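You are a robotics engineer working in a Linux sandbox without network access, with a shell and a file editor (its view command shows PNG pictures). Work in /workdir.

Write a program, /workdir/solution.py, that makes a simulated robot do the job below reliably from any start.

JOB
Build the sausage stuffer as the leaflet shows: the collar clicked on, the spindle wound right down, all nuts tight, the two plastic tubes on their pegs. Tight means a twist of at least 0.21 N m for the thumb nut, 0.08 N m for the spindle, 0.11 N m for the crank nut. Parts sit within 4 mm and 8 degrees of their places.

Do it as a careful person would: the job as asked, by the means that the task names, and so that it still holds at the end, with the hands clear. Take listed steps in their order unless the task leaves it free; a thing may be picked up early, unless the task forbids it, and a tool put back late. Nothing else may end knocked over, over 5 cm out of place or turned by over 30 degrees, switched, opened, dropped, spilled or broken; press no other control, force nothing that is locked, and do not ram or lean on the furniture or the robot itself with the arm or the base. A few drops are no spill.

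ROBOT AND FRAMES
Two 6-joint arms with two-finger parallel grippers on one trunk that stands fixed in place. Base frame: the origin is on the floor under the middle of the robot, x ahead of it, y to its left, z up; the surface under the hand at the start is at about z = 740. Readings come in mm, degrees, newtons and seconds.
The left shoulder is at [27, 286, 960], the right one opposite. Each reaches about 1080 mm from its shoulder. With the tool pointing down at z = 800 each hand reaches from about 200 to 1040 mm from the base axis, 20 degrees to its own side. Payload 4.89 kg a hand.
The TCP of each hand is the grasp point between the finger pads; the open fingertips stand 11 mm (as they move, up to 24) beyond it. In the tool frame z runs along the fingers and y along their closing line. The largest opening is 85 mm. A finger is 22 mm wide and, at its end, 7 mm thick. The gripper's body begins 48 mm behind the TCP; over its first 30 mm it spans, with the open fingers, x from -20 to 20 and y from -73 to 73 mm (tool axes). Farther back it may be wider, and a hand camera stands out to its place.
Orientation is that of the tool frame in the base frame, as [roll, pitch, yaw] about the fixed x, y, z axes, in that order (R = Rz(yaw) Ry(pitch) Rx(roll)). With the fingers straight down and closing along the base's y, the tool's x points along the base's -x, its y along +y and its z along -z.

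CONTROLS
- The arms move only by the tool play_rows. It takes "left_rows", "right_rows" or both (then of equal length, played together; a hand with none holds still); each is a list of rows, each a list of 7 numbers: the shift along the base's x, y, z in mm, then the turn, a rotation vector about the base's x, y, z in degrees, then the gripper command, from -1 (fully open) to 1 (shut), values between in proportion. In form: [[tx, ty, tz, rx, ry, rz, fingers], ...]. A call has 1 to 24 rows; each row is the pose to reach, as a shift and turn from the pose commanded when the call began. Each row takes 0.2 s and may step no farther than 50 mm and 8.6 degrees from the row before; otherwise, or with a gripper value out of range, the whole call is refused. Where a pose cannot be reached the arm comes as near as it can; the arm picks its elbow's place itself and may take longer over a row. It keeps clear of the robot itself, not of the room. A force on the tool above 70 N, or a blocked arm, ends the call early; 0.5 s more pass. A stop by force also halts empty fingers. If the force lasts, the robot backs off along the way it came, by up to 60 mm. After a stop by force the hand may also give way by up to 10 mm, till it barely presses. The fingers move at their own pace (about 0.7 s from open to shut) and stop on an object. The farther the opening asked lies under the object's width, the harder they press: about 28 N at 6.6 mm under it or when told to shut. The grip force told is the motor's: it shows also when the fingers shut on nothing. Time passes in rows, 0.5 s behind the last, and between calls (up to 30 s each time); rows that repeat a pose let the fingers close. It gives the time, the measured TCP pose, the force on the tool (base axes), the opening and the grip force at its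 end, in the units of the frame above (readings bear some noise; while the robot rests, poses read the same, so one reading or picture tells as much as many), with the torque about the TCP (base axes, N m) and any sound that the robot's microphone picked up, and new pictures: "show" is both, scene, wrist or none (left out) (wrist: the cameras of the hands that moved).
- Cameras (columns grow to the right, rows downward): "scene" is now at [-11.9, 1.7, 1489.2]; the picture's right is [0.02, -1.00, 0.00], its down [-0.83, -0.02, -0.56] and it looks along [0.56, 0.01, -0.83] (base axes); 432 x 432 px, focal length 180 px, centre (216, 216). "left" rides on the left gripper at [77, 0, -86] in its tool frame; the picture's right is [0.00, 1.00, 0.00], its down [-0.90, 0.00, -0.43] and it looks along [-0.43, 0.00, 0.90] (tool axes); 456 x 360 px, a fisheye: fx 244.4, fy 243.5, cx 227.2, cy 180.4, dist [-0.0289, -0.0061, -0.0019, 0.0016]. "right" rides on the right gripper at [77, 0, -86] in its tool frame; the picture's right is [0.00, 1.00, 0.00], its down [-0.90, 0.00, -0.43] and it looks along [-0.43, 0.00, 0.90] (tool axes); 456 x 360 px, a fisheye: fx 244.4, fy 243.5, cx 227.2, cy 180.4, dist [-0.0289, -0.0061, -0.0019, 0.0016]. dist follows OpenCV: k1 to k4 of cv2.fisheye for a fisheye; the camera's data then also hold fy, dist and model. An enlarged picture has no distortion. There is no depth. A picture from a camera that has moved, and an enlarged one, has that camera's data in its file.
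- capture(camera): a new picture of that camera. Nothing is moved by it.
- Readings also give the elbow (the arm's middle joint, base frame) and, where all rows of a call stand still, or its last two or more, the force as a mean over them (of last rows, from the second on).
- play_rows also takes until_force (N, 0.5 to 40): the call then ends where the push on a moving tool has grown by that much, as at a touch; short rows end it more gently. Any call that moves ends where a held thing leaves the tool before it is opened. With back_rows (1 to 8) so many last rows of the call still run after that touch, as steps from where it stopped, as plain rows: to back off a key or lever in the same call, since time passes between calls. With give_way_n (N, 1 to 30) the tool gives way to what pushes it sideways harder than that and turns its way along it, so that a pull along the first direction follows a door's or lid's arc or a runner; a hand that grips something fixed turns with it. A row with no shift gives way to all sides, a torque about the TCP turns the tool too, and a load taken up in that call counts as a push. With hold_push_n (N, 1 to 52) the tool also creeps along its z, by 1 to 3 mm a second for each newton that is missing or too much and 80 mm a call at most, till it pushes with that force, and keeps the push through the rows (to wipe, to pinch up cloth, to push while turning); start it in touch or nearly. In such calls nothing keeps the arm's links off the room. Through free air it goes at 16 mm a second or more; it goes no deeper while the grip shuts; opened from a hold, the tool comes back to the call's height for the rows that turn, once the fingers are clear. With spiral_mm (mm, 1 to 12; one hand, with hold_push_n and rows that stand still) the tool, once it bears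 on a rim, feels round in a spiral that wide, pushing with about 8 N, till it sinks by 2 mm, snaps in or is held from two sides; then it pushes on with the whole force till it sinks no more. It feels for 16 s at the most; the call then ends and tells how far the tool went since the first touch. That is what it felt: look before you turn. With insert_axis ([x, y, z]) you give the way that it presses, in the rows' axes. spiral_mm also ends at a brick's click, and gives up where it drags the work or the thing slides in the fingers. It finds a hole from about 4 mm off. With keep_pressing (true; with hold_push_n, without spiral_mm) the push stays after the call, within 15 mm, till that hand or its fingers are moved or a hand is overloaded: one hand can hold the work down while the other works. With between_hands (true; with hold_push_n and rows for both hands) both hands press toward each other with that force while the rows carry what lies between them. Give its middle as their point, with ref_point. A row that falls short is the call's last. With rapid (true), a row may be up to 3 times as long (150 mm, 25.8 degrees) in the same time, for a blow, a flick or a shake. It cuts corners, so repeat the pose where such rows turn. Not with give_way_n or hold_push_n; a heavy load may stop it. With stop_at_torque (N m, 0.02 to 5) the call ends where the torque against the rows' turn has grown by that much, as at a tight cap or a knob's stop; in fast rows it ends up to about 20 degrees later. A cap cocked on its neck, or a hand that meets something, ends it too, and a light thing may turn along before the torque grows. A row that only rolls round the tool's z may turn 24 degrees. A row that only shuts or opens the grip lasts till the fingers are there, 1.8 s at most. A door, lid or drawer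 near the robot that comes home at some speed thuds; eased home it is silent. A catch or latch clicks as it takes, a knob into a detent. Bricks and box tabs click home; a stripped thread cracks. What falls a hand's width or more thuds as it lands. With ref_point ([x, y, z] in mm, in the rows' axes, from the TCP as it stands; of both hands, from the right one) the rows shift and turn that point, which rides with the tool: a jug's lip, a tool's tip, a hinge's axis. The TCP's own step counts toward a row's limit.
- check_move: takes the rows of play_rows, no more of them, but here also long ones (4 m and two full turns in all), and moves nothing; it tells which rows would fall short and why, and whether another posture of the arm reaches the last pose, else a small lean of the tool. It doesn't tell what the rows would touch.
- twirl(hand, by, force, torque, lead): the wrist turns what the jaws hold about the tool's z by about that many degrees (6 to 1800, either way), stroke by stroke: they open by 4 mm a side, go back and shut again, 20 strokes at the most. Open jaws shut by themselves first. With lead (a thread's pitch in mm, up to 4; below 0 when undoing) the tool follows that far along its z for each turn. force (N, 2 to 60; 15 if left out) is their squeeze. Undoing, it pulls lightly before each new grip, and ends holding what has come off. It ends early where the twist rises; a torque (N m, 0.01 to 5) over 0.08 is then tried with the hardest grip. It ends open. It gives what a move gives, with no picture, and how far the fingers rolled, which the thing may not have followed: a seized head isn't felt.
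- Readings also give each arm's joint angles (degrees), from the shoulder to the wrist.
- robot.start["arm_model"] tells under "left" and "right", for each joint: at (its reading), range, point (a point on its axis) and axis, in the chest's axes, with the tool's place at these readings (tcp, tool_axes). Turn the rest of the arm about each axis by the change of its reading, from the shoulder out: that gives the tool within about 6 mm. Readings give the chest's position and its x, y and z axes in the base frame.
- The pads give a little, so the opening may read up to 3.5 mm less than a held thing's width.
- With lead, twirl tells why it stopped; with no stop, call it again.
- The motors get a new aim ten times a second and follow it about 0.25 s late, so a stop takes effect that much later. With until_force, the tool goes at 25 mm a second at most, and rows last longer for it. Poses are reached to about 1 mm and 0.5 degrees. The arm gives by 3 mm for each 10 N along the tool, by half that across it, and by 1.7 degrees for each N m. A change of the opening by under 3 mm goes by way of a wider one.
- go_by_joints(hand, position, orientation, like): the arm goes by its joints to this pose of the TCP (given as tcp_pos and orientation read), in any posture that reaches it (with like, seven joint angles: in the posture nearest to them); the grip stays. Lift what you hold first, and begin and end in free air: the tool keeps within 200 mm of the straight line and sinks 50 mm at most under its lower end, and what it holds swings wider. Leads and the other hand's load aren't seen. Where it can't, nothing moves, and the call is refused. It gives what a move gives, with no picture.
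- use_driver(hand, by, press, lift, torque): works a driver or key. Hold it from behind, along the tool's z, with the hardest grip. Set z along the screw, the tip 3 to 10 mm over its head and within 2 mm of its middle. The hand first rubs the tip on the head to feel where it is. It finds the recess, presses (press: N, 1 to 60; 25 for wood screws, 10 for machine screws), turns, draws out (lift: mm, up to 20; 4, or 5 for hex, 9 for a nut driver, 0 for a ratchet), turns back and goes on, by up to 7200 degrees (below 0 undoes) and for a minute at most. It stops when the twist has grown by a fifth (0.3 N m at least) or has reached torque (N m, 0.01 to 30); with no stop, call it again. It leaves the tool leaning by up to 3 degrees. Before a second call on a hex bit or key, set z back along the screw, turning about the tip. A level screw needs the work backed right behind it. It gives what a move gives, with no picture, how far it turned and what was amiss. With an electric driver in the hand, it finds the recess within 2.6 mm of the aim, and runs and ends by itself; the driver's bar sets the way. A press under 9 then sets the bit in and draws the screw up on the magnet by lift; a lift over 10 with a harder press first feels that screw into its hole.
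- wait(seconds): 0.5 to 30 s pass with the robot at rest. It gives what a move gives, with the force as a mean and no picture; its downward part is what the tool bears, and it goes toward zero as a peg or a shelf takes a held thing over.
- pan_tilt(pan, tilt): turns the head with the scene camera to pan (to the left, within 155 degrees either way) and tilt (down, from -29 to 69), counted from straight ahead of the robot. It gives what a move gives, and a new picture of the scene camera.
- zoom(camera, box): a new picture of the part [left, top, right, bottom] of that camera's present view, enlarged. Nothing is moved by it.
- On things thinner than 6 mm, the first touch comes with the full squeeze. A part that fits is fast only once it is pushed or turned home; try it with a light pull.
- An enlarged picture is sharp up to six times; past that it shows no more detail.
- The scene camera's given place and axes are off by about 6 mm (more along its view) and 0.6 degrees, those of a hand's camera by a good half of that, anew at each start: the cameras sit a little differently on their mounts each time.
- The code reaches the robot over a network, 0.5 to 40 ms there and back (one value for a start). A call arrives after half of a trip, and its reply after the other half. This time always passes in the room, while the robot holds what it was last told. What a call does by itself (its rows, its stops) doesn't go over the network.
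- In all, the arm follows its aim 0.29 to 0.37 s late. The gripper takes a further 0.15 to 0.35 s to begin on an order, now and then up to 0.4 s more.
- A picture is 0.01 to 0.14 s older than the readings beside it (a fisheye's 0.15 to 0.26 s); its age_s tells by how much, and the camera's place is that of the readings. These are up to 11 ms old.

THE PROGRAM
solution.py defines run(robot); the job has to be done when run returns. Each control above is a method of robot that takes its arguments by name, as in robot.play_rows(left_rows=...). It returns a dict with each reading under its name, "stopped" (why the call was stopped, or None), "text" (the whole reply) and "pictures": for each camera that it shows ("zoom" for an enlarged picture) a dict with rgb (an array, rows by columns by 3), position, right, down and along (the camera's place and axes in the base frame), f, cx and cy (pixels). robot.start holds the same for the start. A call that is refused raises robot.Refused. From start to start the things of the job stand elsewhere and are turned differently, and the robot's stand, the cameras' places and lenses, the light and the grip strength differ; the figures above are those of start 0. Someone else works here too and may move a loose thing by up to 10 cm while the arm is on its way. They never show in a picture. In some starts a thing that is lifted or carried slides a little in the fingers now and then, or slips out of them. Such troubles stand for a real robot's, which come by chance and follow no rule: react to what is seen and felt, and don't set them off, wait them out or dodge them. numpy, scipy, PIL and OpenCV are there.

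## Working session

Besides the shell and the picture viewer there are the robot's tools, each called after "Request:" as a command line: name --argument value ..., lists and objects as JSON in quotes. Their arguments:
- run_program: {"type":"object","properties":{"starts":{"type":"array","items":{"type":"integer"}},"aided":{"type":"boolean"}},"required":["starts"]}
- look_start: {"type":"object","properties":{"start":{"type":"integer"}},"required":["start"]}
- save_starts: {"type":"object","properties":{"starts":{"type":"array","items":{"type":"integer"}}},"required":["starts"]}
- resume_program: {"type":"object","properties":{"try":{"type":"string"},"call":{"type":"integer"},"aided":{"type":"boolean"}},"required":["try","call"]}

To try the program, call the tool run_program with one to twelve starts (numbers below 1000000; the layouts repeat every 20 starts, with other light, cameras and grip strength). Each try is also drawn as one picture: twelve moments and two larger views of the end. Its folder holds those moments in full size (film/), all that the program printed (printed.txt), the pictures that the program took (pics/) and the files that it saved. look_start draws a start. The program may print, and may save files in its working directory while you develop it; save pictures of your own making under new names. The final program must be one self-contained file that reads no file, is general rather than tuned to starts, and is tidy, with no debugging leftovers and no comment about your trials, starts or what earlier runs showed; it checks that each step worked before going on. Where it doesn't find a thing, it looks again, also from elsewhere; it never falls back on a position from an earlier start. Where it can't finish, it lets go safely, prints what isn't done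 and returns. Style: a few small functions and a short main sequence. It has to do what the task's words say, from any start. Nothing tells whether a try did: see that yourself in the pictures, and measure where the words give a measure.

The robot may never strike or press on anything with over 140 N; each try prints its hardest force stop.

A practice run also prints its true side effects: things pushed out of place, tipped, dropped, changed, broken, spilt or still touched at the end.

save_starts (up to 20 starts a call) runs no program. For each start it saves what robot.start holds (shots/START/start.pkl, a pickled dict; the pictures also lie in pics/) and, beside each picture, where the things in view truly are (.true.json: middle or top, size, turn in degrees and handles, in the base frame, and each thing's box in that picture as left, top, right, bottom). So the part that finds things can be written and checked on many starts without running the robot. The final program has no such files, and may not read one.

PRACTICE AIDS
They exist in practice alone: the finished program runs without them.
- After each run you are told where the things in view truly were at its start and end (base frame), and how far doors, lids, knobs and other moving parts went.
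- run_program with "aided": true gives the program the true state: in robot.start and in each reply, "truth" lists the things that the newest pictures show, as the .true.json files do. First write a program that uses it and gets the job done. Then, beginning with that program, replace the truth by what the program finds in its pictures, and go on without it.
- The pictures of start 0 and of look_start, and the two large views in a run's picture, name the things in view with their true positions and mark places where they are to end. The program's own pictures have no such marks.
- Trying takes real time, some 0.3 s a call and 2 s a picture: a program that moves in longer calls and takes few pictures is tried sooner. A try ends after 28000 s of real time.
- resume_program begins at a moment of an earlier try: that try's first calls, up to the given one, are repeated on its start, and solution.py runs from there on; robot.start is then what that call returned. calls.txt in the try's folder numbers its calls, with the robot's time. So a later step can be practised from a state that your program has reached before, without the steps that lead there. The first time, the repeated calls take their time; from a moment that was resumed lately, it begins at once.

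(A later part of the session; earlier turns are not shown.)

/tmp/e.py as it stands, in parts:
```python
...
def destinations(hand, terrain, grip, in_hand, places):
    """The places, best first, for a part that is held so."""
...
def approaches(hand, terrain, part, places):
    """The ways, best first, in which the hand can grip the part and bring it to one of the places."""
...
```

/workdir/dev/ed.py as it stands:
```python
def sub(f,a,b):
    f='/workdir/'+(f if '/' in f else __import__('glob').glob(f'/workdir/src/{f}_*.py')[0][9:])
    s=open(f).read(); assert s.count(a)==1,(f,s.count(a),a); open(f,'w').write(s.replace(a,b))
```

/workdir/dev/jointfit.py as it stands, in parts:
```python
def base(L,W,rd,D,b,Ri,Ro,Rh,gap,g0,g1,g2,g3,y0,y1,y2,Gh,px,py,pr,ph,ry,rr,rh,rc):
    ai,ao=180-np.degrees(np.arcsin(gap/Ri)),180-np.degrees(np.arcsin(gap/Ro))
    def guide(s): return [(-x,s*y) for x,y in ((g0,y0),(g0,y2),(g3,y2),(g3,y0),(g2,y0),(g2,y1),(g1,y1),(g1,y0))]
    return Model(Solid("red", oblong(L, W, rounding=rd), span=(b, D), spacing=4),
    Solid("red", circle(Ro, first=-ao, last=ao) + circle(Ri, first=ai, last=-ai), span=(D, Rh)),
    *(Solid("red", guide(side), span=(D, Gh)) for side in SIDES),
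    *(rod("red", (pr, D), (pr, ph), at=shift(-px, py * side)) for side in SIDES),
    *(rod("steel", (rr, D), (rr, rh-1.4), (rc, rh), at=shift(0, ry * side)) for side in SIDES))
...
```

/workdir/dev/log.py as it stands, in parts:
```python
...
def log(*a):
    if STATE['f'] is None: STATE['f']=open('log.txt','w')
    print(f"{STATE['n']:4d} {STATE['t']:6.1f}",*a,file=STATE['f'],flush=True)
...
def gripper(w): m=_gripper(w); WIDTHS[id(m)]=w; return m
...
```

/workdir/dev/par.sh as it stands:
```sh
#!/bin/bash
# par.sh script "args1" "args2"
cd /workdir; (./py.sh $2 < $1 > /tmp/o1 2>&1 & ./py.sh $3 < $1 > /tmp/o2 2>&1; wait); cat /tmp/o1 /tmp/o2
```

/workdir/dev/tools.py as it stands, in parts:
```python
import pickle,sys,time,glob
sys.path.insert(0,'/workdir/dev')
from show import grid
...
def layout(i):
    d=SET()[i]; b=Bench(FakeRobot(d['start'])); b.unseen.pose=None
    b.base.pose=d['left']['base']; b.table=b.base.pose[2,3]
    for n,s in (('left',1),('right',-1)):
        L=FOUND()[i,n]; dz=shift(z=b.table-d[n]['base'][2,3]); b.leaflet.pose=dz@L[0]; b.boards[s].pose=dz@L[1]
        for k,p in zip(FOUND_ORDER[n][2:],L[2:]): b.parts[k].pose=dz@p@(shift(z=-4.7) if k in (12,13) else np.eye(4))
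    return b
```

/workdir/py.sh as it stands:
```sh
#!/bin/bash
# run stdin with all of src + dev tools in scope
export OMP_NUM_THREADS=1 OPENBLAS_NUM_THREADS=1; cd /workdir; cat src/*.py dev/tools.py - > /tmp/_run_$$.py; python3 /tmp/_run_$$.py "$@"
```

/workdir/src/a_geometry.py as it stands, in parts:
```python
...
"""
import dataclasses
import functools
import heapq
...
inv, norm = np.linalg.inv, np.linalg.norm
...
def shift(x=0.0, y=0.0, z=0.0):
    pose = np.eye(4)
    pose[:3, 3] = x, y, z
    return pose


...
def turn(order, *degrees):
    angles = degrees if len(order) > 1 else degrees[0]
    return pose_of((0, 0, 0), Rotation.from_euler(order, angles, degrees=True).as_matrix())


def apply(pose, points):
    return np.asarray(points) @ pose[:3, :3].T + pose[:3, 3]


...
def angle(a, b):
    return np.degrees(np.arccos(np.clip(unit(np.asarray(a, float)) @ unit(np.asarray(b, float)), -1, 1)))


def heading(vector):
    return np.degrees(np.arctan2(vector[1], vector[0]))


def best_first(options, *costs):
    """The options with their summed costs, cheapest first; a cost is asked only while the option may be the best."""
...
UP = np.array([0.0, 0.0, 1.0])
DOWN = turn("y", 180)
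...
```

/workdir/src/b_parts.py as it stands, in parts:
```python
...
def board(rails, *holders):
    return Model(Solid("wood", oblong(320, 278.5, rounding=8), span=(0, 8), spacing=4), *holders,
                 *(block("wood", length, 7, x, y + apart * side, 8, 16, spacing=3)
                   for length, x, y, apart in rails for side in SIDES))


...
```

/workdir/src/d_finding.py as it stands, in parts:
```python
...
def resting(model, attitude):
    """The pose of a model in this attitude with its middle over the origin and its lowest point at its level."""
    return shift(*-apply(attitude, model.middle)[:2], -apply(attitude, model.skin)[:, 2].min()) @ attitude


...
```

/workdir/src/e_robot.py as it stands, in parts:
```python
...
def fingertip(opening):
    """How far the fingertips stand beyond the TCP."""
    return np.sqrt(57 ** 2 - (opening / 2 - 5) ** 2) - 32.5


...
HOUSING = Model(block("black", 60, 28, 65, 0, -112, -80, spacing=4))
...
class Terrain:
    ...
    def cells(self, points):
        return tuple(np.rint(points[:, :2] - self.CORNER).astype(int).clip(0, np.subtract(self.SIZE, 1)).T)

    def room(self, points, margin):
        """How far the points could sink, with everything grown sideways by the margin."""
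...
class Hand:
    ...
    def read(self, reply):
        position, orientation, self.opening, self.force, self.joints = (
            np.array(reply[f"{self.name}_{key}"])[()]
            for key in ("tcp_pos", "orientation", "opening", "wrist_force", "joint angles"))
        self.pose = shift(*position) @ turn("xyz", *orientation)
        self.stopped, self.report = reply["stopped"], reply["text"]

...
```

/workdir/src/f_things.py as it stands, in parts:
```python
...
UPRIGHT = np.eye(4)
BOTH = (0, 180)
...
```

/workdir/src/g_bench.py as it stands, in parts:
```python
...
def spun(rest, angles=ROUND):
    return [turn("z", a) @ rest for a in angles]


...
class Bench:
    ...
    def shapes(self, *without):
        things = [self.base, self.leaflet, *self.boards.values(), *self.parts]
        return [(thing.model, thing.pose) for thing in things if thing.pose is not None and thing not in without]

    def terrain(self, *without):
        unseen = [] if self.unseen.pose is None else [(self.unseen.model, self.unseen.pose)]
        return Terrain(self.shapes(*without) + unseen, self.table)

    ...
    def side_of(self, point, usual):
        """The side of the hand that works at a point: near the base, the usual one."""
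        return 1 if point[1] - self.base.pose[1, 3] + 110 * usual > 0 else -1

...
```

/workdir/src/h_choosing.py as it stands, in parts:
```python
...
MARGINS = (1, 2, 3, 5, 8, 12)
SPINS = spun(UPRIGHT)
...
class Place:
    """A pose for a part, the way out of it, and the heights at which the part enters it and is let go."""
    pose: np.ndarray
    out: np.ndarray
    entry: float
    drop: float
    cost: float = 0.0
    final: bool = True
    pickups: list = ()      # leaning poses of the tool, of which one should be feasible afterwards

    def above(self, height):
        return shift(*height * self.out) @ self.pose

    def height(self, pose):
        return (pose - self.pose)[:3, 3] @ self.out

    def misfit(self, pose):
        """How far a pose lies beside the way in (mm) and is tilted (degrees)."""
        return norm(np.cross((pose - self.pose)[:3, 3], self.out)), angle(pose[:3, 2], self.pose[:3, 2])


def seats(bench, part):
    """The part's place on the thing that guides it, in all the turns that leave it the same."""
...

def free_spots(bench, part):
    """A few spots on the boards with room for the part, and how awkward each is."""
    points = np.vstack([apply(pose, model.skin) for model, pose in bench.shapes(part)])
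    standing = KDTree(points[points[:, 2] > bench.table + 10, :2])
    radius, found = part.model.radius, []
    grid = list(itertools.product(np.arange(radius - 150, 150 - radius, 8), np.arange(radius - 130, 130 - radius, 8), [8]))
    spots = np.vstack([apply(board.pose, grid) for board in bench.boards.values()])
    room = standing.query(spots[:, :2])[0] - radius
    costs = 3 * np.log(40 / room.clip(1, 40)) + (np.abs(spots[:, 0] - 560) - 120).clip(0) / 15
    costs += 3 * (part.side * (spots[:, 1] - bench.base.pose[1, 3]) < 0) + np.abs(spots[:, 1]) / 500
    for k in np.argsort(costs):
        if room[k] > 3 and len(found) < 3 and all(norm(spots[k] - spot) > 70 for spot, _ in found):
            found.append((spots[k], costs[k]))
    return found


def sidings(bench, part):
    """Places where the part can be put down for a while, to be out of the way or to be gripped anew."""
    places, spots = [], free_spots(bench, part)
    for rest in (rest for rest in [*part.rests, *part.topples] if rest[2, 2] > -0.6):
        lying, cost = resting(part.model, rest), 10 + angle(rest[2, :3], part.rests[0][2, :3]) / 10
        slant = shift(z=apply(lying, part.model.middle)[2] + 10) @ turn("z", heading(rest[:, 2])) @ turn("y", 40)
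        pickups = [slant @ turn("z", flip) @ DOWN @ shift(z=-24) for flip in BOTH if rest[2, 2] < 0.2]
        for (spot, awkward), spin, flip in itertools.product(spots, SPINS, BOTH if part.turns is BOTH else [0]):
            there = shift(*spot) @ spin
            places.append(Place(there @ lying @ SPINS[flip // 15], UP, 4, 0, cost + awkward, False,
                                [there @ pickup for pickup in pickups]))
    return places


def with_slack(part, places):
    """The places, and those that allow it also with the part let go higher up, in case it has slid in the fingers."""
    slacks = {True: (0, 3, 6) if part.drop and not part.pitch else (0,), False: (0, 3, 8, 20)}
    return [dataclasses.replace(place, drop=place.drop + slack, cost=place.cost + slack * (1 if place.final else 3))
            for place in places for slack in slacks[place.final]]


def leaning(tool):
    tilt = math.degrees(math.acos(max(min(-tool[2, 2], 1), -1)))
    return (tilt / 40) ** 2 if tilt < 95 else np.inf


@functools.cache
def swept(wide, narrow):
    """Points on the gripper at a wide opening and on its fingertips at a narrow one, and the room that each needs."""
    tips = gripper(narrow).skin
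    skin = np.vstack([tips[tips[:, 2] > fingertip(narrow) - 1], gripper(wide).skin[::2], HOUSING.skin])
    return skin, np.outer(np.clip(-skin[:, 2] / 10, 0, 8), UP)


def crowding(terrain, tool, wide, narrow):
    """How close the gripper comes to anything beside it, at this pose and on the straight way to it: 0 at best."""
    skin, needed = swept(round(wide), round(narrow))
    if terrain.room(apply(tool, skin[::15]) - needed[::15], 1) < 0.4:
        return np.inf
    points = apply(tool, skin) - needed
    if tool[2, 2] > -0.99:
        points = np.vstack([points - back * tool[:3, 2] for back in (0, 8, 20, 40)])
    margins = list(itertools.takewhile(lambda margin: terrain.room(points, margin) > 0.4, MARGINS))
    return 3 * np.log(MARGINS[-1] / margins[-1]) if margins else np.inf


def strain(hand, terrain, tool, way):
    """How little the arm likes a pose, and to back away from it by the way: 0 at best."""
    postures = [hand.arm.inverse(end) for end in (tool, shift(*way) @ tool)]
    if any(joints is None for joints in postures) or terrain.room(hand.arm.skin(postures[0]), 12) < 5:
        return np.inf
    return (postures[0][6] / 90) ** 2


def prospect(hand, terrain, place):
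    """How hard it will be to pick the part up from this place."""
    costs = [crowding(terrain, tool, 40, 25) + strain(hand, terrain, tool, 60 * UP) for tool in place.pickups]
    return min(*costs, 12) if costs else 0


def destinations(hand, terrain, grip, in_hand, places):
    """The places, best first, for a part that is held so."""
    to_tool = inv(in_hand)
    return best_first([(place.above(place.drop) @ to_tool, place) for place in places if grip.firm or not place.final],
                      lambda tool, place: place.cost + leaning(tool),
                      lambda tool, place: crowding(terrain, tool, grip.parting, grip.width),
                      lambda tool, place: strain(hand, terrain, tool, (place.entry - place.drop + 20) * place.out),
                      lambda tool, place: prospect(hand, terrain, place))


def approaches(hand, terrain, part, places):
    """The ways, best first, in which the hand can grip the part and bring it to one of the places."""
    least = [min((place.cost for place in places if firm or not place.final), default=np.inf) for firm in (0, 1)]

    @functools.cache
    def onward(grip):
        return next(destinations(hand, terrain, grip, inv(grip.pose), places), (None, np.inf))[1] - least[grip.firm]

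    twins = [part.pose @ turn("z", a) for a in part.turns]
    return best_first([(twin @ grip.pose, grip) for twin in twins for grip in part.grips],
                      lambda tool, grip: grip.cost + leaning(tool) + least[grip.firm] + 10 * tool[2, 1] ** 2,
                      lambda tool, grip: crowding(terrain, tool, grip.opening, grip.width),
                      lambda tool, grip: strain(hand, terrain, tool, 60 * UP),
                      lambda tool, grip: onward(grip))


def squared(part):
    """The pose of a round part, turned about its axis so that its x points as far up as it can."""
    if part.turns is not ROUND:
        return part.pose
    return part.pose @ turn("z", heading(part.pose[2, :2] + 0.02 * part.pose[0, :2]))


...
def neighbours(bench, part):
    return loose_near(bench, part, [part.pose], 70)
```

```bash
cd /workdir; cat > dev/t_drop.py <<'EOF'
import collections
def blocked(T):
    w=apply(T,(0,0,-250)); return w[0]<335 and 290<abs(w[1])<530 and T[2,3]<800
rng=np.random.default_rng(int(sys.argv[1])); N=int(sys.argv[2]) if len(sys.argv)>2 else 60
KS=eval(sys.argv[3]) if len(sys.argv)>3 else [1,2,2,3,4,5,6,7,9,10,12,12,14,15,16,17,18]
for n in range(N):
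    i=rng.integers(20); b=layout(i); k=rng.choice(KS)
    for p in b.parts[:k]: p.pose=seats(b,p)[0].pose; p.placed=True
    p=b.parts[k]; r=rng.integers(len(p.rests)); origin=p.pose[:3,3].copy(); ter=b.terrain(p)
    if r==0 and rng.random()<.6: r=rng.integers(len(p.rests))
    for _ in range(200):
        xy=origin[:2]+rng.random()*.5*(b.base.pose[:2,3]-origin[:2])+rng.normal(size=2)*45
        T=shift(*xy,b.table)@turn('z',rng.random()*360)@resting(p.model,p.rests[r]); pts=apply(T,p.model.skin)
        lift=-ter.room(pts,0); gaps=pts[:,2]+lift-b.table-ter.heights[ter.cells(pts)]/10
        low=pts[:,2]<pts[:,2].min()+.3
        if lift<17 and gaps[low].max()<.6 and xy[0]>b.boards[p.side].pose[0,3]-190: break
    p.pose=shift(z=lift)@T; out=[]; t0=time.process_time(); res='LOOP'
    for rnd in range(5):
        places=seats(b,p)+sidings(b,p); p.pose=squared(p); side=b.side_of(p.pose[:3,3],p.side); got=None
        for s in (side,-side):
            h=b.hands[s]; got=next(((T,g,c) for (T,g),c in approaches(h,b.terrain(p),p,places) if not blocked(T)),None)
            if got: break
        if not got:
            nb=neighbours(b,p)
            if nb: out.append('(rm %s)'%nb[0].name); nb[0].pose=None; continue
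            res='NOGRIP'; break
        T,g,c=got; ter=b.terrain(p)
        (U,pl),c2=next(destinations(h,ter,g,inv(g.pose),places)); p.pose=pl.pose
        out.append(f"g{g.cost:.0f} {angle(T[:3,2],-UP):.0f}>{angle(U[:3,2],-UP):.0f}"+('' if pl.final else ' t%.0f'%angle(pl.pose[:3,2],UP)))
        if pl.final: res='ok'; break
        if any(abs(t[2,:3]@pl.pose[2,:3]-1)<1e-4 for t in p.topples): p.pose=shift(*apply(pl.pose,p.model.middle)[:2],b.table+8)@turn('z',heading(pl.pose[:,0]))
    print(res,p.name,'tilt %.0f'%angle(p.rests[r][:3,2],UP),'lay',i,xy.round(),'z%.0f'%lift,'cpu %.0f'%(time.process_time()-t0),' | '.join(out),flush=True)
EOF
sed -i 's/\.\/py.sh \$2/.\/py.sh $2/' dev/par.sh; time timeout 560 dev/par.sh dev/t_drop.py "1 45" "2 45" | sort -k2,3 -k1,1 | cut -c1-150
```

```text
ok black tube tilt 0 lay 2 [ 663. -340.] z-0 cpu 0 g0 0>0
ok black tube tilt 98 lay 10 [ 729. -468.] z-0 cpu 9 g7 38>60
ok black tube tilt 98 lay 9 [ 677. -522.] z-0 cpu 12 g7 38>60
LOOP bridge tilt 90 lay 0 [ 416. -266.] z23 cpu 1 (rm crank) | (rm washer) | (rm washer) | (rm crank nut) | (rm thumb nut)
NOGRIP bridge tilt 180 lay 13 [ 541. -188.] z9 cpu 0 (rm white tube) | (rm washer) | (rm washer)
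NOGRIP bridge tilt 180 lay 18 [ 673. -244.] z16 cpu 0 (rm washer) | (rm thumb nut)
NOGRIP bridge tilt 180 lay 9 [571. -71.] z105 cpu 0 
NOGRIP bridge tilt 90 lay 12 [ 464. -203.] z-0 cpu 0 (rm washer) | (rm thumb nut)
NOGRIP bridge tilt 90 lay 13 [ 585. -144.] z-0 cpu 0 (rm washer)
NOGRIP bridge tilt 90 lay 14 [ 596. -296.] z-0 cpu 0 (rm washer) | (rm thumb nut)
NOGRIP bridge tilt 90 lay 7 [ 599. -489.] z-0 cpu 0 
ok bridge tilt 0 lay 15 [ 506. -610.] z-0 cpu 0 g0 0>0
ok bridge tilt 0 lay 18 [ 606. -457.] z27 cpu 0 g1 0>0
ok bridge tilt 0 lay 8 [ 530. -138.] z141 cpu 0 g0 0>0
ok collar tilt 0 lay 15 [363. -29.] z-0 cpu 1 g0 0>0
ok collar tilt 0 lay 9 [441.  91.] z-0 cpu 1 g0 0>0
ok collar tilt 90 lay 11 [548. -76.] z-0 cpu 4 g9 47>15 t30 | g0 0>0
ok collar tilt 90 lay 5 [446.  57.] z-0 cpu 16 g6 30>30 t30 | g0 0>0
ok collar tilt 90 lay 8 [451. 148.] z-0 cpu 5 g10 30>30 t30 | g0 0>0
ok collar tilt 90 lay 8 [542. 144.] z-0 cpu 4 g6 45>15 t30 | g0 0>0
NOGRIP crank nut tilt 180 lay 14 [ 373. -293.] z-0 cpu 42 
NOGRIP crank nut tilt 180 lay 15 [ 435. -239.] z-0 cpu 33 
NOGRIP crank nut tilt 180 lay 15 [ 498. -248.] z-0 cpu 2 
NOGRIP crank nut tilt 180 lay 19 [ 323. -165.] z-0 cpu 47 
NOGRIP crank tilt 154 lay 19 [ 599. -196.] z-0 cpu 6 
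ok crank tilt 0 lay 6 [ 502. -254.] z8 cpu 0 g0 0>0
ok crank tilt 154 lay 12 [ 751. -517.] z-0 cpu 12 g9 34>80 t40 | g0 0>0
ok crank tilt 154 lay 15 [ 362. -288.] z-0 cpu 9 g6 64>50 t40 | g0 0>0
ok crank tilt 154 lay 9 [ 777. -395.] z-0 cpu 11 g9 34>80 t40 | g0 0>0
NOGRIP fork tilt 90 lay 16 [378.  27.] z-0 cpu 0 
ok fork tilt 0 lay 1 [618. -25.] z-0 cpu 1 g9 15>15
ok fork tilt 0 lay 15 [538. -17.] z-0 cpu 0 g0 0>0
ok fork tilt 0 lay 15 [591. -10.] z-0 cpu 0 g7 30>30
ok fork tilt 0 lay 17 [458. 137.] z-0 cpu 1 g6 30>30
ok fork tilt 0 lay 19 [446.  97.] z-0 cpu 0 g0 0>0
ok fork tilt 0 lay 3 [607. -62.] z-0 cpu 0 g0 0>0
ok fork tilt 90 lay 2 [467. 130.] z21 cpu 7 g7 45>45
ok piston tilt 0 lay 11 [755. 102.] z9 cpu 0 g0 0>0
ok piston tilt 0 lay 14 [634.  64.] z9 cpu 0 g0 0>0
ok piston tilt 0 lay 19 [637. 263.] z-0 cpu 0 g0 0>0
ok piston tilt 111 lay 6 [685. 151.] z-0 cpu 3 g6 66>45 t0 | g0 0>0
ok piston tilt 111 lay 9 [711. 359.] z-0 cpu 4 g7 66>45 t0 | g0 0>0
ok piston tilt 111 lay 9 [717. 307.] z-0 cpu 3 g6 36>75 t0 | g0 0>0
ok seal plate tilt 0 lay 14 [494. 309.] z-0 cpu 1 g0 0>0
ok seal plate tilt 0 lay 15 [454. 363.] z-0 cpu 1 g0 0>0
ok seal plate tilt 0 lay 19 [315.  12.] z-0 cpu 1 g0 0>0
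ok seal plate tilt 0 lay 9 [570. 197.] z21 cpu 1 g0 0>0
ok seal plate tilt 180 lay 10 [627. 185.] z9 cpu 35 g9 60>50 t70 | g0 0>0
ok seal plate tilt 180 lay 11 [678. 288.] z-0 cpu 40 g9 60>50 t70 | g0 0>0
ok seal plate tilt 180 lay 19 [312.  23.] z-0 cpu 30 g10 60>50 t70 | g0 0>0
ok seal plate tilt 180 lay 19 [316.  40.] z-0 cpu 26 g10 60>50 t70 | g0 0>0
ok seal plate tilt 180 lay 19 [332.  14.] z-0 cpu 18 g10 60>50 t70 | g0 0>0
ok seal tilt 0 lay 15 [359. 342.] z-0 cpu 1 g0 0>0
ok seal tilt 0 lay 15 [361.  69.] z9 cpu 1 g0 0>0
ok seal tilt 0 lay 15 [412. -38.] z-0 cpu 1 g0 0>0
ok seal tilt 0 lay 16 [426. 387.] z-0 cpu 1 g0 0>0
ok seal tilt 0 lay 18 [513.  74.] z16 cpu 1 g0 0>0
ok seal tilt 0 lay 3 [473. -82.] z-0 cpu 1 g0 0>0
ok seal tilt 0 lay 5 [476. 426.] z-0 cpu 1 g0 0>0
ok seal tilt 0 lay 6 [331. 395.] z-0 cpu 1 g0 0>0
NOGRIP spacer tilt 90 lay 1 [ 748. -249.] z-0 cpu 1 (rm bridge)
ok spacer tilt 0 lay 10 [ 615. -212.] z-0 cpu 1 g0 0>0
ok spacer tilt 0 lay 16 [ 565. -183.] z-0 cpu 1 g0 0>0
ok spindle tilt 0 lay 2 [ 438. -468.] z-0 cpu 0 g0 0>0
ok spindle tilt 83 lay 10 [ 460. -581.] z-0 cpu 3 g6 53>30 t0 | g0 0>0
ok spindle tilt 83 lay 12 [ 622. -541.] z-0 cpu 4 g6 53>30 t0 | g0 0>0
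ok spindle tilt 83 lay 13 [ 483. -259.] z10 cpu 6 g6 23>60 t0 | g0 0>0
ok spindle tilt 83 lay 6 [ 518. -537.] z-0 cpu 36 g6 8>75 t0 | g0 0>0
ok steel tube tilt 0 lay 2 [381.   4.] z-0 cpu 16 g6 45>50 t95 | g0 5>15
ok steel tube tilt 0 lay 7 [368. 130.] z-0 cpu 17 g6 45>50 t95 | g0 5>15
ok steel tube tilt 0 lay 9 [430.  81.] z-0 cpu 17 g6 45>50 t95 | g0 5>0
NOGRIP thumb nut tilt 180 lay 5 [ 488. -143.] z-0 cpu 7 
ok thumb nut tilt 0 lay 18 [ 477. -240.] z-0 cpu 0 g0 0>0
ok thumb nut tilt 0 lay 6 [ 407. -192.] z-0 cpu 0 g0 0>0
ok thumb nut tilt 0 lay 9 [ 492. -140.] z-0 cpu 0 g0 0>0
ok thumb nut tilt 180 lay 16 [ 386. -189.] z-0 cpu 38 g12 45>45 t90 | g8 0>55 t35 | g6 21>15 t0 | g0 0>0
ok thumb nut tilt 180 lay 16 [ 466. -198.] z-0 cpu 30 g12 45>45 t90 | g8 0>55 t35 | g6 21>15 t0 | g0 0>0
ok thumb nut tilt 35 lay 12 [ 392. -196.] z-0 cpu 0 g0 35>0
ok thumb nut tilt 35 lay 3 [ 553. -278.] z-0 cpu 0 g2 35>0
ok thumb nut tilt 90 lay 14 [ 558. -277.] z-0 cpu 25 g9 20>15 t90 | g7 30>60 t0 | g0 0>0
ok thumb nut tilt 90 lay 6 [ 403. -200.] z-0 cpu 8 g6 1>55 t35 | g7 13>45 t0 | g0 0>0
ok thumb nut tilt 90 lay 7 [377.  37.] z-0 cpu 7 g7 30>60 t0 | g0 0>0
NOGRIP washer tilt 0 lay 0 [ 427. -147.] z-0 cpu 0 
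NOGRIP washer tilt 0 lay 8 [517. -89.] z-0 cpu 1 
ok washer tilt 0 lay 9 [ 494. -143.] z-0 cpu 0 g2 0>0
ok white tube tilt 0 lay 13 [ 616. -146.] z-0 cpu 0 g0 0>0
ok white tube tilt 98 lay 16 [ 678. -303.] z-0 cpu 12 g7 55>45
ok white tube tilt 98 lay 5 [ 820. -323.] z-0 cpu 8 g8 27>75
ok white tube tilt 98 lay 7 [ 646. -103.] z0 cpu 3 g12 8>90
ok white tube tilt 98 lay 8 [ 700. -244.] z-0 cpu 3 g6 38>60
real	5m51.618s
user	11m31.118s
sys	0m1.395s
```

```bash
cd /workdir; cat > /tmp/e.py <<'EOF'
import sys; sys.path.insert(0,'/workdir/dev')
from ed import sub
sub('h','''    pickups: list = ()      # leaning poses of the tool, of which one should be feasible afterwards
''','''    drawback: callable = float      # works out a further cost
''')
s=open('/workdir/src/h_choosing.py').read()
a=s.index('def free_spots'); b=s.index('def with_slack')
s=s[:a]+'''def free_spots(bench, part):
    """A few spots on the boards with room for the part, and how awkward each is."""
    points = np.vstack([apply(pose, model.skin) for model, pose in bench.shapes(part)])
    standing = KDTree(points[points[:, 2] > bench.table + 10, :2])
    radius, found = min(part.model.radius, 45), []
    grid = list(itertools.product(np.arange(radius - 150, 150 - radius, 8), np.arange(radius - 130, 130 - radius, 8), [8]))
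    spots = np.vstack([apply(board.pose, grid) for board in bench.boards.values()])
    room = standing.query(spots[:, :2])[0] - 0.5 * radius
    costs = 3 * np.log(60 / room.clip(1, 60)) + (np.abs(spots[:, 0] - 560) - 100).clip(0) / 15
    costs += 3 * (part.side * (spots[:, 1] - bench.base.pose[1, 3]) < 0) + np.abs(spots[:, 1]) / 500
    for k in np.argsort(costs):
        if room[k] > 3 and len(found) < 4 and all(norm(spots[k] - spot) > 70 for spot, _ in found):
            found.append((spots[k], costs[k]))
    return found


def drawback(bench, terrain, part, pose):
    """Whether there is room for the part to lie so, and how hard it then is to pick it up from its top end."""
    if terrain.room(apply(pose, part.model.skin[::3]), 5) < -1:
        return np.inf
    if pose[2, 2] > 0.2:
        return 0
    hand, middle = bench.hands[bench.side_of(pose[:3, 3], part.side)], apply(pose, part.model.middle) + 10 * UP
    tools = [shift(*middle) @ turn("z", heading(pose[:, 2])) @ turn("y", 40) @ turn("z", flip) @ DOWN @ shift(z=-24)
             for flip in BOTH]
    return min(12, *(crowding(terrain, tool, 40, 25) + strain(hand, terrain, tool, 60 * UP) for tool in tools))


def sidings(bench, part):
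    """Places where the part can be put down for a while, to be out of the way or to be gripped anew."""
    places, spots, terrain = [], free_spots(bench, part), bench.terrain(part)
    flips = spun(UPRIGHT, BOTH if part.turns is BOTH else [0])
    for rest in (rest for rest in [*part.rests, *part.topples] if rest[2, 2] > -0.6):
        lying, cost = resting(part.model, rest), 10 + angle(rest[2, :3], part.rests[0][2, :3]) / 10
        for (spot, awkward), spin, flip in itertools.product(spots, SPINS, flips):
            pose = shift(*spot) @ spin @ lying @ flip
            places.append(Place(pose, UP, 4, 0, cost + awkward, False,
                                functools.cache(functools.partial(drawback, bench, terrain, part, pose))))
    return places


'''+s[b:]
a=s.index('def leaning'); b=s.index('def strain')
s=s[:a]+'''@functools.cache
def swept(wide, narrow):
    """Points on the gripper at a wide opening and on its fingertips at a narrow one, and the room that each needs."""
    tips = gripper(narrow).skin
    skin = np.vstack([tips[tips[:, 2] > fingertip(narrow) - 1], gripper(wide).skin[::2], HOUSING.skin])
    return skin, np.outer(np.clip(-skin[:, 2] / 10, 0, 8), UP)


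def leaning(tool):
    tilt = math.degrees(math.acos(max(min(-tool[2, 2], 1), -1)))
    return (tilt / 40) ** 2 + 10 * tool[2, 1] ** 2 if tilt < 95 else np.inf


def grounding(terrain, tool, width):
    """A quick, rough test of whether the gripper would meet anything."""
    skin, needed = swept(round(width), round(width))
    return 0 if terrain.room(apply(tool, skin[::13]) - needed[::13], 2) > -1 else np.inf


def crowding(terrain, tool, wide, narrow):
    """How close the gripper comes to anything beside it, at this pose and on the straight way to it: 0 at best."""
    skin, needed = swept(round(wide), round(narrow))
    points = apply(tool, skin) - needed
    if tool[2, 2] > -0.99:
        points = np.vstack([points, *(points[::3] - back * tool[:3, 2] for back in (8, 20, 40))])
    cramped = bisect.bisect(MARGINS, False, key=lambda margin: terrain.room(points, margin) < 0.4)
    return 3 * np.log(MARGINS[-1] / MARGINS[cramped - 1]) if cramped else np.inf


'''+s[b:]
a=s.index('def prospect'); b=s.index('def squared')
s=s[:a]+'''def destinations(hand, terrain, grip, in_hand, places):
    """The places, best first, for a part that is held so."""
    to_tool = inv(in_hand)
    return best_first([(place.above(place.drop) @ to_tool, place) for place in places if grip.firm or not place.final],
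                      lambda tool, place: place.cost + leaning(tool),
                      lambda tool, place: grounding(terrain, tool, grip.parting),
                      lambda tool, place: place.drawback(),
                      lambda tool, place: crowding(terrain, tool, grip.parting, grip.width),
                      lambda tool, place: strain(hand, terrain, tool, (place.entry - place.drop + 20) * place.out))


def approaches(hand, terrain, part, places):
    """The ways, best first, in which the hand can grip the part and bring it to one of the places."""
    least = [min((place.cost for place in places if firm or not place.final), default=np.inf) for firm in (0, 1)]

    @functools.cache
    def onward(grip):
        return next(destinations(hand, terrain, grip, inv(grip.pose), places), (None, np.inf))[1] - least[grip.firm]

    twins = [part.pose @ turn("z", a) for a in part.turns]
    return best_first([(twin @ grip.pose, grip) for twin in twins for grip in part.grips],
                      lambda tool, grip: grip.cost + leaning(tool) + least[grip.firm],
                      lambda tool, grip: grounding(terrain, tool, grip.opening),
                      lambda tool, grip: onward(grip),
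                      lambda tool, grip: crowding(terrain, tool, grip.opening, grip.width),
                      lambda tool, grip: strain(hand, terrain, tool, 60 * UP))


'''+s[b:]
open('/workdir/src/h_choosing.py','w').write(s)
sub('a','import dataclasses\n','import bisect\nimport dataclasses\n')
sub('dev/t_drop.py','''lift=-ter.room(pts,0); gaps=pts[:,2]+lift-b.table-ter.heights[ter.cells(pts)]/10''','''lift=-ter.room(pts,2); gaps=pts[:,2]+lift-b.table-ter.grown[2][ter.cells(pts)]/10''')
sub('dev/t_drop.py','''if lift<17 and gaps[low].max()<.6 and xy[0]>b.boards[p.side].pose[0,3]-190: break''','''if lift<9 and gaps[low].max()<.6 and xy[0]>b.boards[p.side].pose[0,3]-190: break
    else: continue''')
EOF
python3 /tmp/e.py; python3 --version;  time timeout 560 dev/par.sh dev/t_drop.py "3 45" "4 45" | sort -k2,3 -k1,1 | grep -v "tilt 0 .* g0 0>0" | cut -c1-150
```

```text
Python 3.13.15
ok black tube tilt 98 lay 1 [ 647. -405.] z8 cpu 5 g9 55>45
ok black tube tilt 98 lay 14 [ 665. -467.] z8 cpu 4 g12 60>45
ok black tube tilt 98 lay 19 [ 531. -285.] z8 cpu 4 g7 40>60
LOOP bridge tilt 90 lay 4 [ 404. -401.] z8 cpu 3 g9 0>0 t90 | g9 0>0 t90 | g9 0>0 t90 | g9 0>0 t90 | g9 0>0 t90
LOOP bridge tilt 90 lay 8 [ 521. -209.] z8 cpu 2 g10 0>0 t90 | g9 0>0 t90 | g9 0>0 t90 | g9 0>0 t90 | g9 0>0 t90
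NOGRIP bridge tilt 180 lay 2 [ 560. -200.] z8 cpu 77 (rm washer) | (rm washer)
NOGRIP bridge tilt 180 lay 6 [ 522. -341.] z8 cpu 333 (rm washer) | (rm crank) | (rm thumb nut) | (rm washer)
ok collar tilt 90 lay 13 [366.  47.] z-0 cpu 3 g7 30>60 t0 | g0 0>0
ok collar tilt 90 lay 13 [446.  84.] z-0 cpu 3 g12 33>30 t30 | g0 0>0
ok collar tilt 90 lay 14 [523.  81.] z9 cpu 3 g6 30>30 t30 | g0 0>0
ok collar tilt 90 lay 15 [435.  14.] z9 cpu 2 g6 15>45 t30 | g0 0>0
ok collar tilt 90 lay 3 [664. -60.] z-0 cpu 6 g7 45>15 t30 | g0 0>0
NOGRIP crank nut tilt 180 lay 12 [ 440. -244.] z8 cpu 4 
NOGRIP crank nut tilt 180 lay 14 [ 417. -480.] z8 cpu 5 
NOGRIP crank nut tilt 180 lay 16 [ 423. -310.] z8 cpu 6 
NOGRIP crank nut tilt 180 lay 2 [ 401. -334.] z8 cpu 4 
NOGRIP crank nut tilt 180 lay 3 [ 556. -536.] z8 cpu 9 
NOGRIP crank nut tilt 180 lay 4 [ 298. -295.] z-0 cpu 4 
ok crank nut tilt 90 lay 11 [ 518. -350.] z8 cpu 4 g6 45>15 t30 | g0 0>0
ok crank nut tilt 90 lay 8 [ 346. -223.] z8 cpu 3 g6 30>30 t30 | g0 0>0
ok crank tilt 90 lay 15 [ 454. -243.] z8 cpu 6 g9 15>45 t30 | g0 0>0
ok crank tilt 90 lay 2 [ 555. -347.] z8 cpu 17 g10 30>60 t0 | g0 0>0
ok fork tilt 0 lay 1 [615. -20.] z-0 cpu 1 g6 30>30
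ok fork tilt 0 lay 8 [549. 125.] z-0 cpu 1 g6 30>30
ok fork tilt 90 lay 16 [377.  -9.] z-0 cpu 7 g12 45>45
ok piston tilt 111 lay 12 [604. 111.] z9 cpu 2 g6 36>75 t0 | g0 0>0
ok seal plate tilt 180 lay 14 [488. 222.] z9 cpu 3 g9 60>50 t70 | g0 0>0
NOGRIP spacer tilt 90 lay 3 [ 734. -290.] z-0 cpu 2 (rm bridge) | (rm washer)
ok spacer tilt 90 lay 12 [ 633. -149.] z-0 cpu 11 g7 30>60
ok spindle tilt 83 lay 10 [ 493. -585.] z-0 cpu 4 g6 53>30 t0 | g0 0>0
ok spindle tilt 83 lay 11 [ 673. -511.] z8 cpu 6 g10 23>60 t0 | g0 0>0
ok spindle tilt 83 lay 7 [ 613. -389.] z8 cpu 6 g7 8>75 t0 | g0 0>0
ok steel tube tilt 0 lay 1 [486. -89.] z-0 cpu 3 g6 45>50 t95 | g0 5>0
ok steel tube tilt 0 lay 11 [604.  -6.] z9 cpu 5 g6 45>50 t95 | g0 5>0
ok steel tube tilt 0 lay 12 [363. -21.] z-0 cpu 3 g6 45>50 t95 | g0 5>0
ok steel tube tilt 0 lay 15 [452.  56.] z9 cpu 5 g6 45>50 t95 | g0 5>0
ok steel tube tilt 0 lay 6 [383. -47.] z-0 cpu 3 g6 45>50 t95 | g0 5>0
ok steel tube tilt 0 lay 7 [459.  90.] z-0 cpu 3 g6 45>50 t95 | g0 5>0
ok steel tube tilt 95 lay 10 [385. -31.] z-0 cpu 0 g0 5>0
ok steel tube tilt 95 lay 10 [554.  38.] z-0 cpu 3 g7 25>20 t95 | g0 5>0
ok steel tube tilt 95 lay 17 [379. 127.] z-0 cpu 0 g0 16>0
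ok steel tube tilt 95 lay 6 [349. -62.] z-0 cpu 0 g0 5>0
NOGRIP thumb nut tilt 180 lay 13 [ 401. -212.] z8 cpu 5 
ok thumb nut tilt 180 lay 1 [ 476. -232.] z-0 cpu 12 g12 45>45 t90 | g7 30>60 t0 | g0 0>0
ok thumb nut tilt 180 lay 10 [ 452. -292.] z8 cpu 17 g12 45>45 t90 | g6 21>40 t35 | g0 35>0
ok thumb nut tilt 180 lay 19 [ 451. -298.] z8 cpu 10 g12 45>45 t90 | g8 15>40 t35 | g0 35>0
ok thumb nut tilt 180 lay 7 [344. -65.] z-0 cpu 11 g9 45>45 t90 | g7 30>60 t0 | g0 0>0
ok thumb nut tilt 35 lay 9 [ 432. -308.] z8 cpu 0 g0 35>0
ok thumb nut tilt 90 lay 10 [ 402. -355.] z8 cpu 7 g7 30>60 t0 | g0 0>0
ok thumb nut tilt 90 lay 11 [ 605. -322.] z8 cpu 5 g6 1>55 t35 | g0 35>0
ok thumb nut tilt 90 lay 12 [ 483. -224.] z8 cpu 7 g6 21>40 t35 | g6 20>15 t0 | g0 0>0
ok thumb nut tilt 90 lay 4 [ 369. -452.] z8 cpu 6 g9 21>40 t35 | g0 35>0
ok washer tilt 0 lay 11 [ 527. -243.] z-0 cpu 2 g12 0>0 t0 | g2 0>0
ok washer tilt 0 lay 5 [ 599. -235.] z8 cpu 0 g2 0>0
ok washer tilt 0 lay 7 [ 480. -180.] z8 cpu 0 g2 0>0
ok washer tilt 0 lay 8 [ 555. -148.] z8 cpu 0 g2 0>0
ok washer tilt 0 lay 9 [ 507. -284.] z8 cpu 0 g2 0>0
ok white tube tilt 98 lay 12 [ 708. -389.] z8 cpu 7 g7 28>75
ok white tube tilt 98 lay 12 [ 747. -377.] z-0 cpu 4 g7 27>75
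ok white tube tilt 98 lay 13 [ 568. -225.] z8 cpu 3 g9 53>45
ok white tube tilt 98 lay 4 [ 703. -372.] z-0 cpu 4 g13 31>7 t98 | g6 38>60
real	8m33.419s
user	12m12.529s
sys	0m1.818s
```

```bash
cd /workdir; cat > /tmp/e.py <<'EOF'
import sys; sys.path.insert(0,'/workdir/dev')
from ed import sub
sub('h','Place(pose, UP, 4, 0, cost + awkward, False,','Place(pose, UP, 5, 5, cost + awkward, False,')
sub('h','''    slacks = {True: (0, 3, 6) if part.drop and not part.pitch else (0,), False: (0, 3, 8, 20)}
    return [dataclasses.replace(place, drop=place.drop + slack, cost=place.cost + slack * (1 if place.final else 3))
            for place in places for slack in slacks[place.final]]''','''    slacks = {True: (0, 3, 6) if part.drop and not part.pitch else (0,), False: (0, 5, 15)}
    return [dataclasses.replace(place, entry=max(place.entry, place.drop + slack), drop=place.drop + slack,
                                cost=place.cost + slack * (1 if place.final else 3))
            for place in places for slack in slacks[place.final]]''')
EOF
python3 /tmp/e.py; ./py.sh <<'EOF'
b=layout(2); k=9
for p in b.parts[:k]: p.pose=seats(b,p)[0].pose; p.placed=True
p=b.parts[k]; p.pose=shift(480,-300,b.table+16)@turn('z',20)@resting(p.model,p.rests[2])
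places=sidings(b,p); ter=b.terrain(p); h=b.hands[-1]
print(len(places),free_spots(b,p))
print([(round(angle(pl.pose[:3,2],UP)),pl.drawback()) for pl in places[::37]])
for g in p.grips:
    T=p.pose@g.pose
    if leaning(T)<3 and g.cost==9 and g.opening>40:
        t=time.process_time(); d=next(destinations(h,ter,g,inv(g.pose),places),None)
        print(round(angle(T[:3,2],-UP)),g.pose[:3,3],grounding(ter,T,g.opening),crowding(ter,T,g.opening,g.width),strain(h,ter,T,60*UP),d and (angle(d[0][1].pose[:3,2],UP),d[1]),time.process_time()-t)
EOF
```

```text
1152 [(array([586.83, 225.24, 748.1 ]), np.float64(3.450474523596681)), (array([ 562.74, -268.27,  746.96]), np.float64(3.9989549488539633)), (array([ 523.12, -356.45,  746.96]), np.float64(4.619019756561838)), (array([ 474.88, -300.66,  746.96]), np.float64(4.890282720206903))]
[(0, 0), (0, 0), (0, inf), (0, inf), (0, inf), (0, inf), (90, inf), (90, inf), (90, inf), (90, inf), (90, inf), (40, 0), (40, inf), (40, inf), (40, inf), (40, inf), (40, inf), (40, inf), (40, inf), (40, inf), (40, inf), (60, 0), (60, 0), (60, 0), (60, inf), (60, inf), (60, 0), (60, 0), (60, 0), (60, 0), (60, inf), (60, 0)]
0 [  0.    65.   -12.78] 0 0.0 0.7247763073695146 None 0.08103713800000012
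0 [ -0.   -65.   -12.78] 0 0.0 1.774578312061206 None 0.03246400500000002
15 [  0.    60.18 -12.15] 0 0.0 0.5551675024503778 None 0.035238821999999725
15 [ -0.   -60.18 -12.15] 0 0.0 1.556756551746422 None 0.03212071000000005
30 [  0.    55.68 -10.29] 0 2.6264062120616996 0.39246927485288713 None 0.05955699499999989
30 [ -0.   -55.68 -10.29] 0 0.0 1.3689940455051095 None 0.048840121000000014
45 [ 0.   51.82 -7.33] 0 1.2163953243244932 0.2422923873325605 None 0.043933240999999956
45 [ -0.   -51.82  -7.33] 0 0.0 1.198995985136723 None 0.04748358500000016
60 [ 0.   48.86 -3.47] 0 1.2163953243244932 0.11641064669245971 None 0.043255682999999934
60 [ -0.   -48.86  -3.47] 0 0.0 1.0241470097832766 None 0.04354294999999997
60 [ 0.   81.14 -3.47] inf inf 1.7485177563506085 (np.float64(60.00000000006615), np.float64(22.198012503343584)) 0.17281262399999964
60 [ -0.   -81.14  -3.47] inf inf 3.073884570345529 (np.float64(60.00000000006615), np.float64(22.198012503343584)) 0.1945807669999997
45 [ 0.   78.18 -7.33] inf inf 1.3583072484276815 (np.float64(60.00000000006615), np.float64(24.138964837861145)) 1.0564613070000002
45 [ -0.   -78.18  -7.33] inf inf 2.677873536506885 (np.float64(60.00000000006615), np.float64(24.138964837861145)) 1.058700547
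30 [  0.    74.32 -10.29] 0 0.0 1.1040682640201507 (np.float64(60.00000000006615), np.float64(25.68151975680819)) 1.0747113500000003
30 [ -0.   -74.32 -10.29] 0 inf 2.330649665645361 (np.float64(60.00000000006615), np.float64(25.68151975680819)) 1.019306105
15 [  0.    69.82 -12.15] 0 0.0 0.903397454581495 None 0.03243989200000019
15 [ -0.   -69.82 -12.15] 0 1.2163953243244932 2.030700935617459 None 0.032152073999999864
0 [  0.    65.   -12.78] 0 0.0 0.7247763073695146 None 0.030771785999999857
0 [ -0.   -65.   -12.78] 0 0.0 1.7745783120612046 None 0.033181349999999554
```

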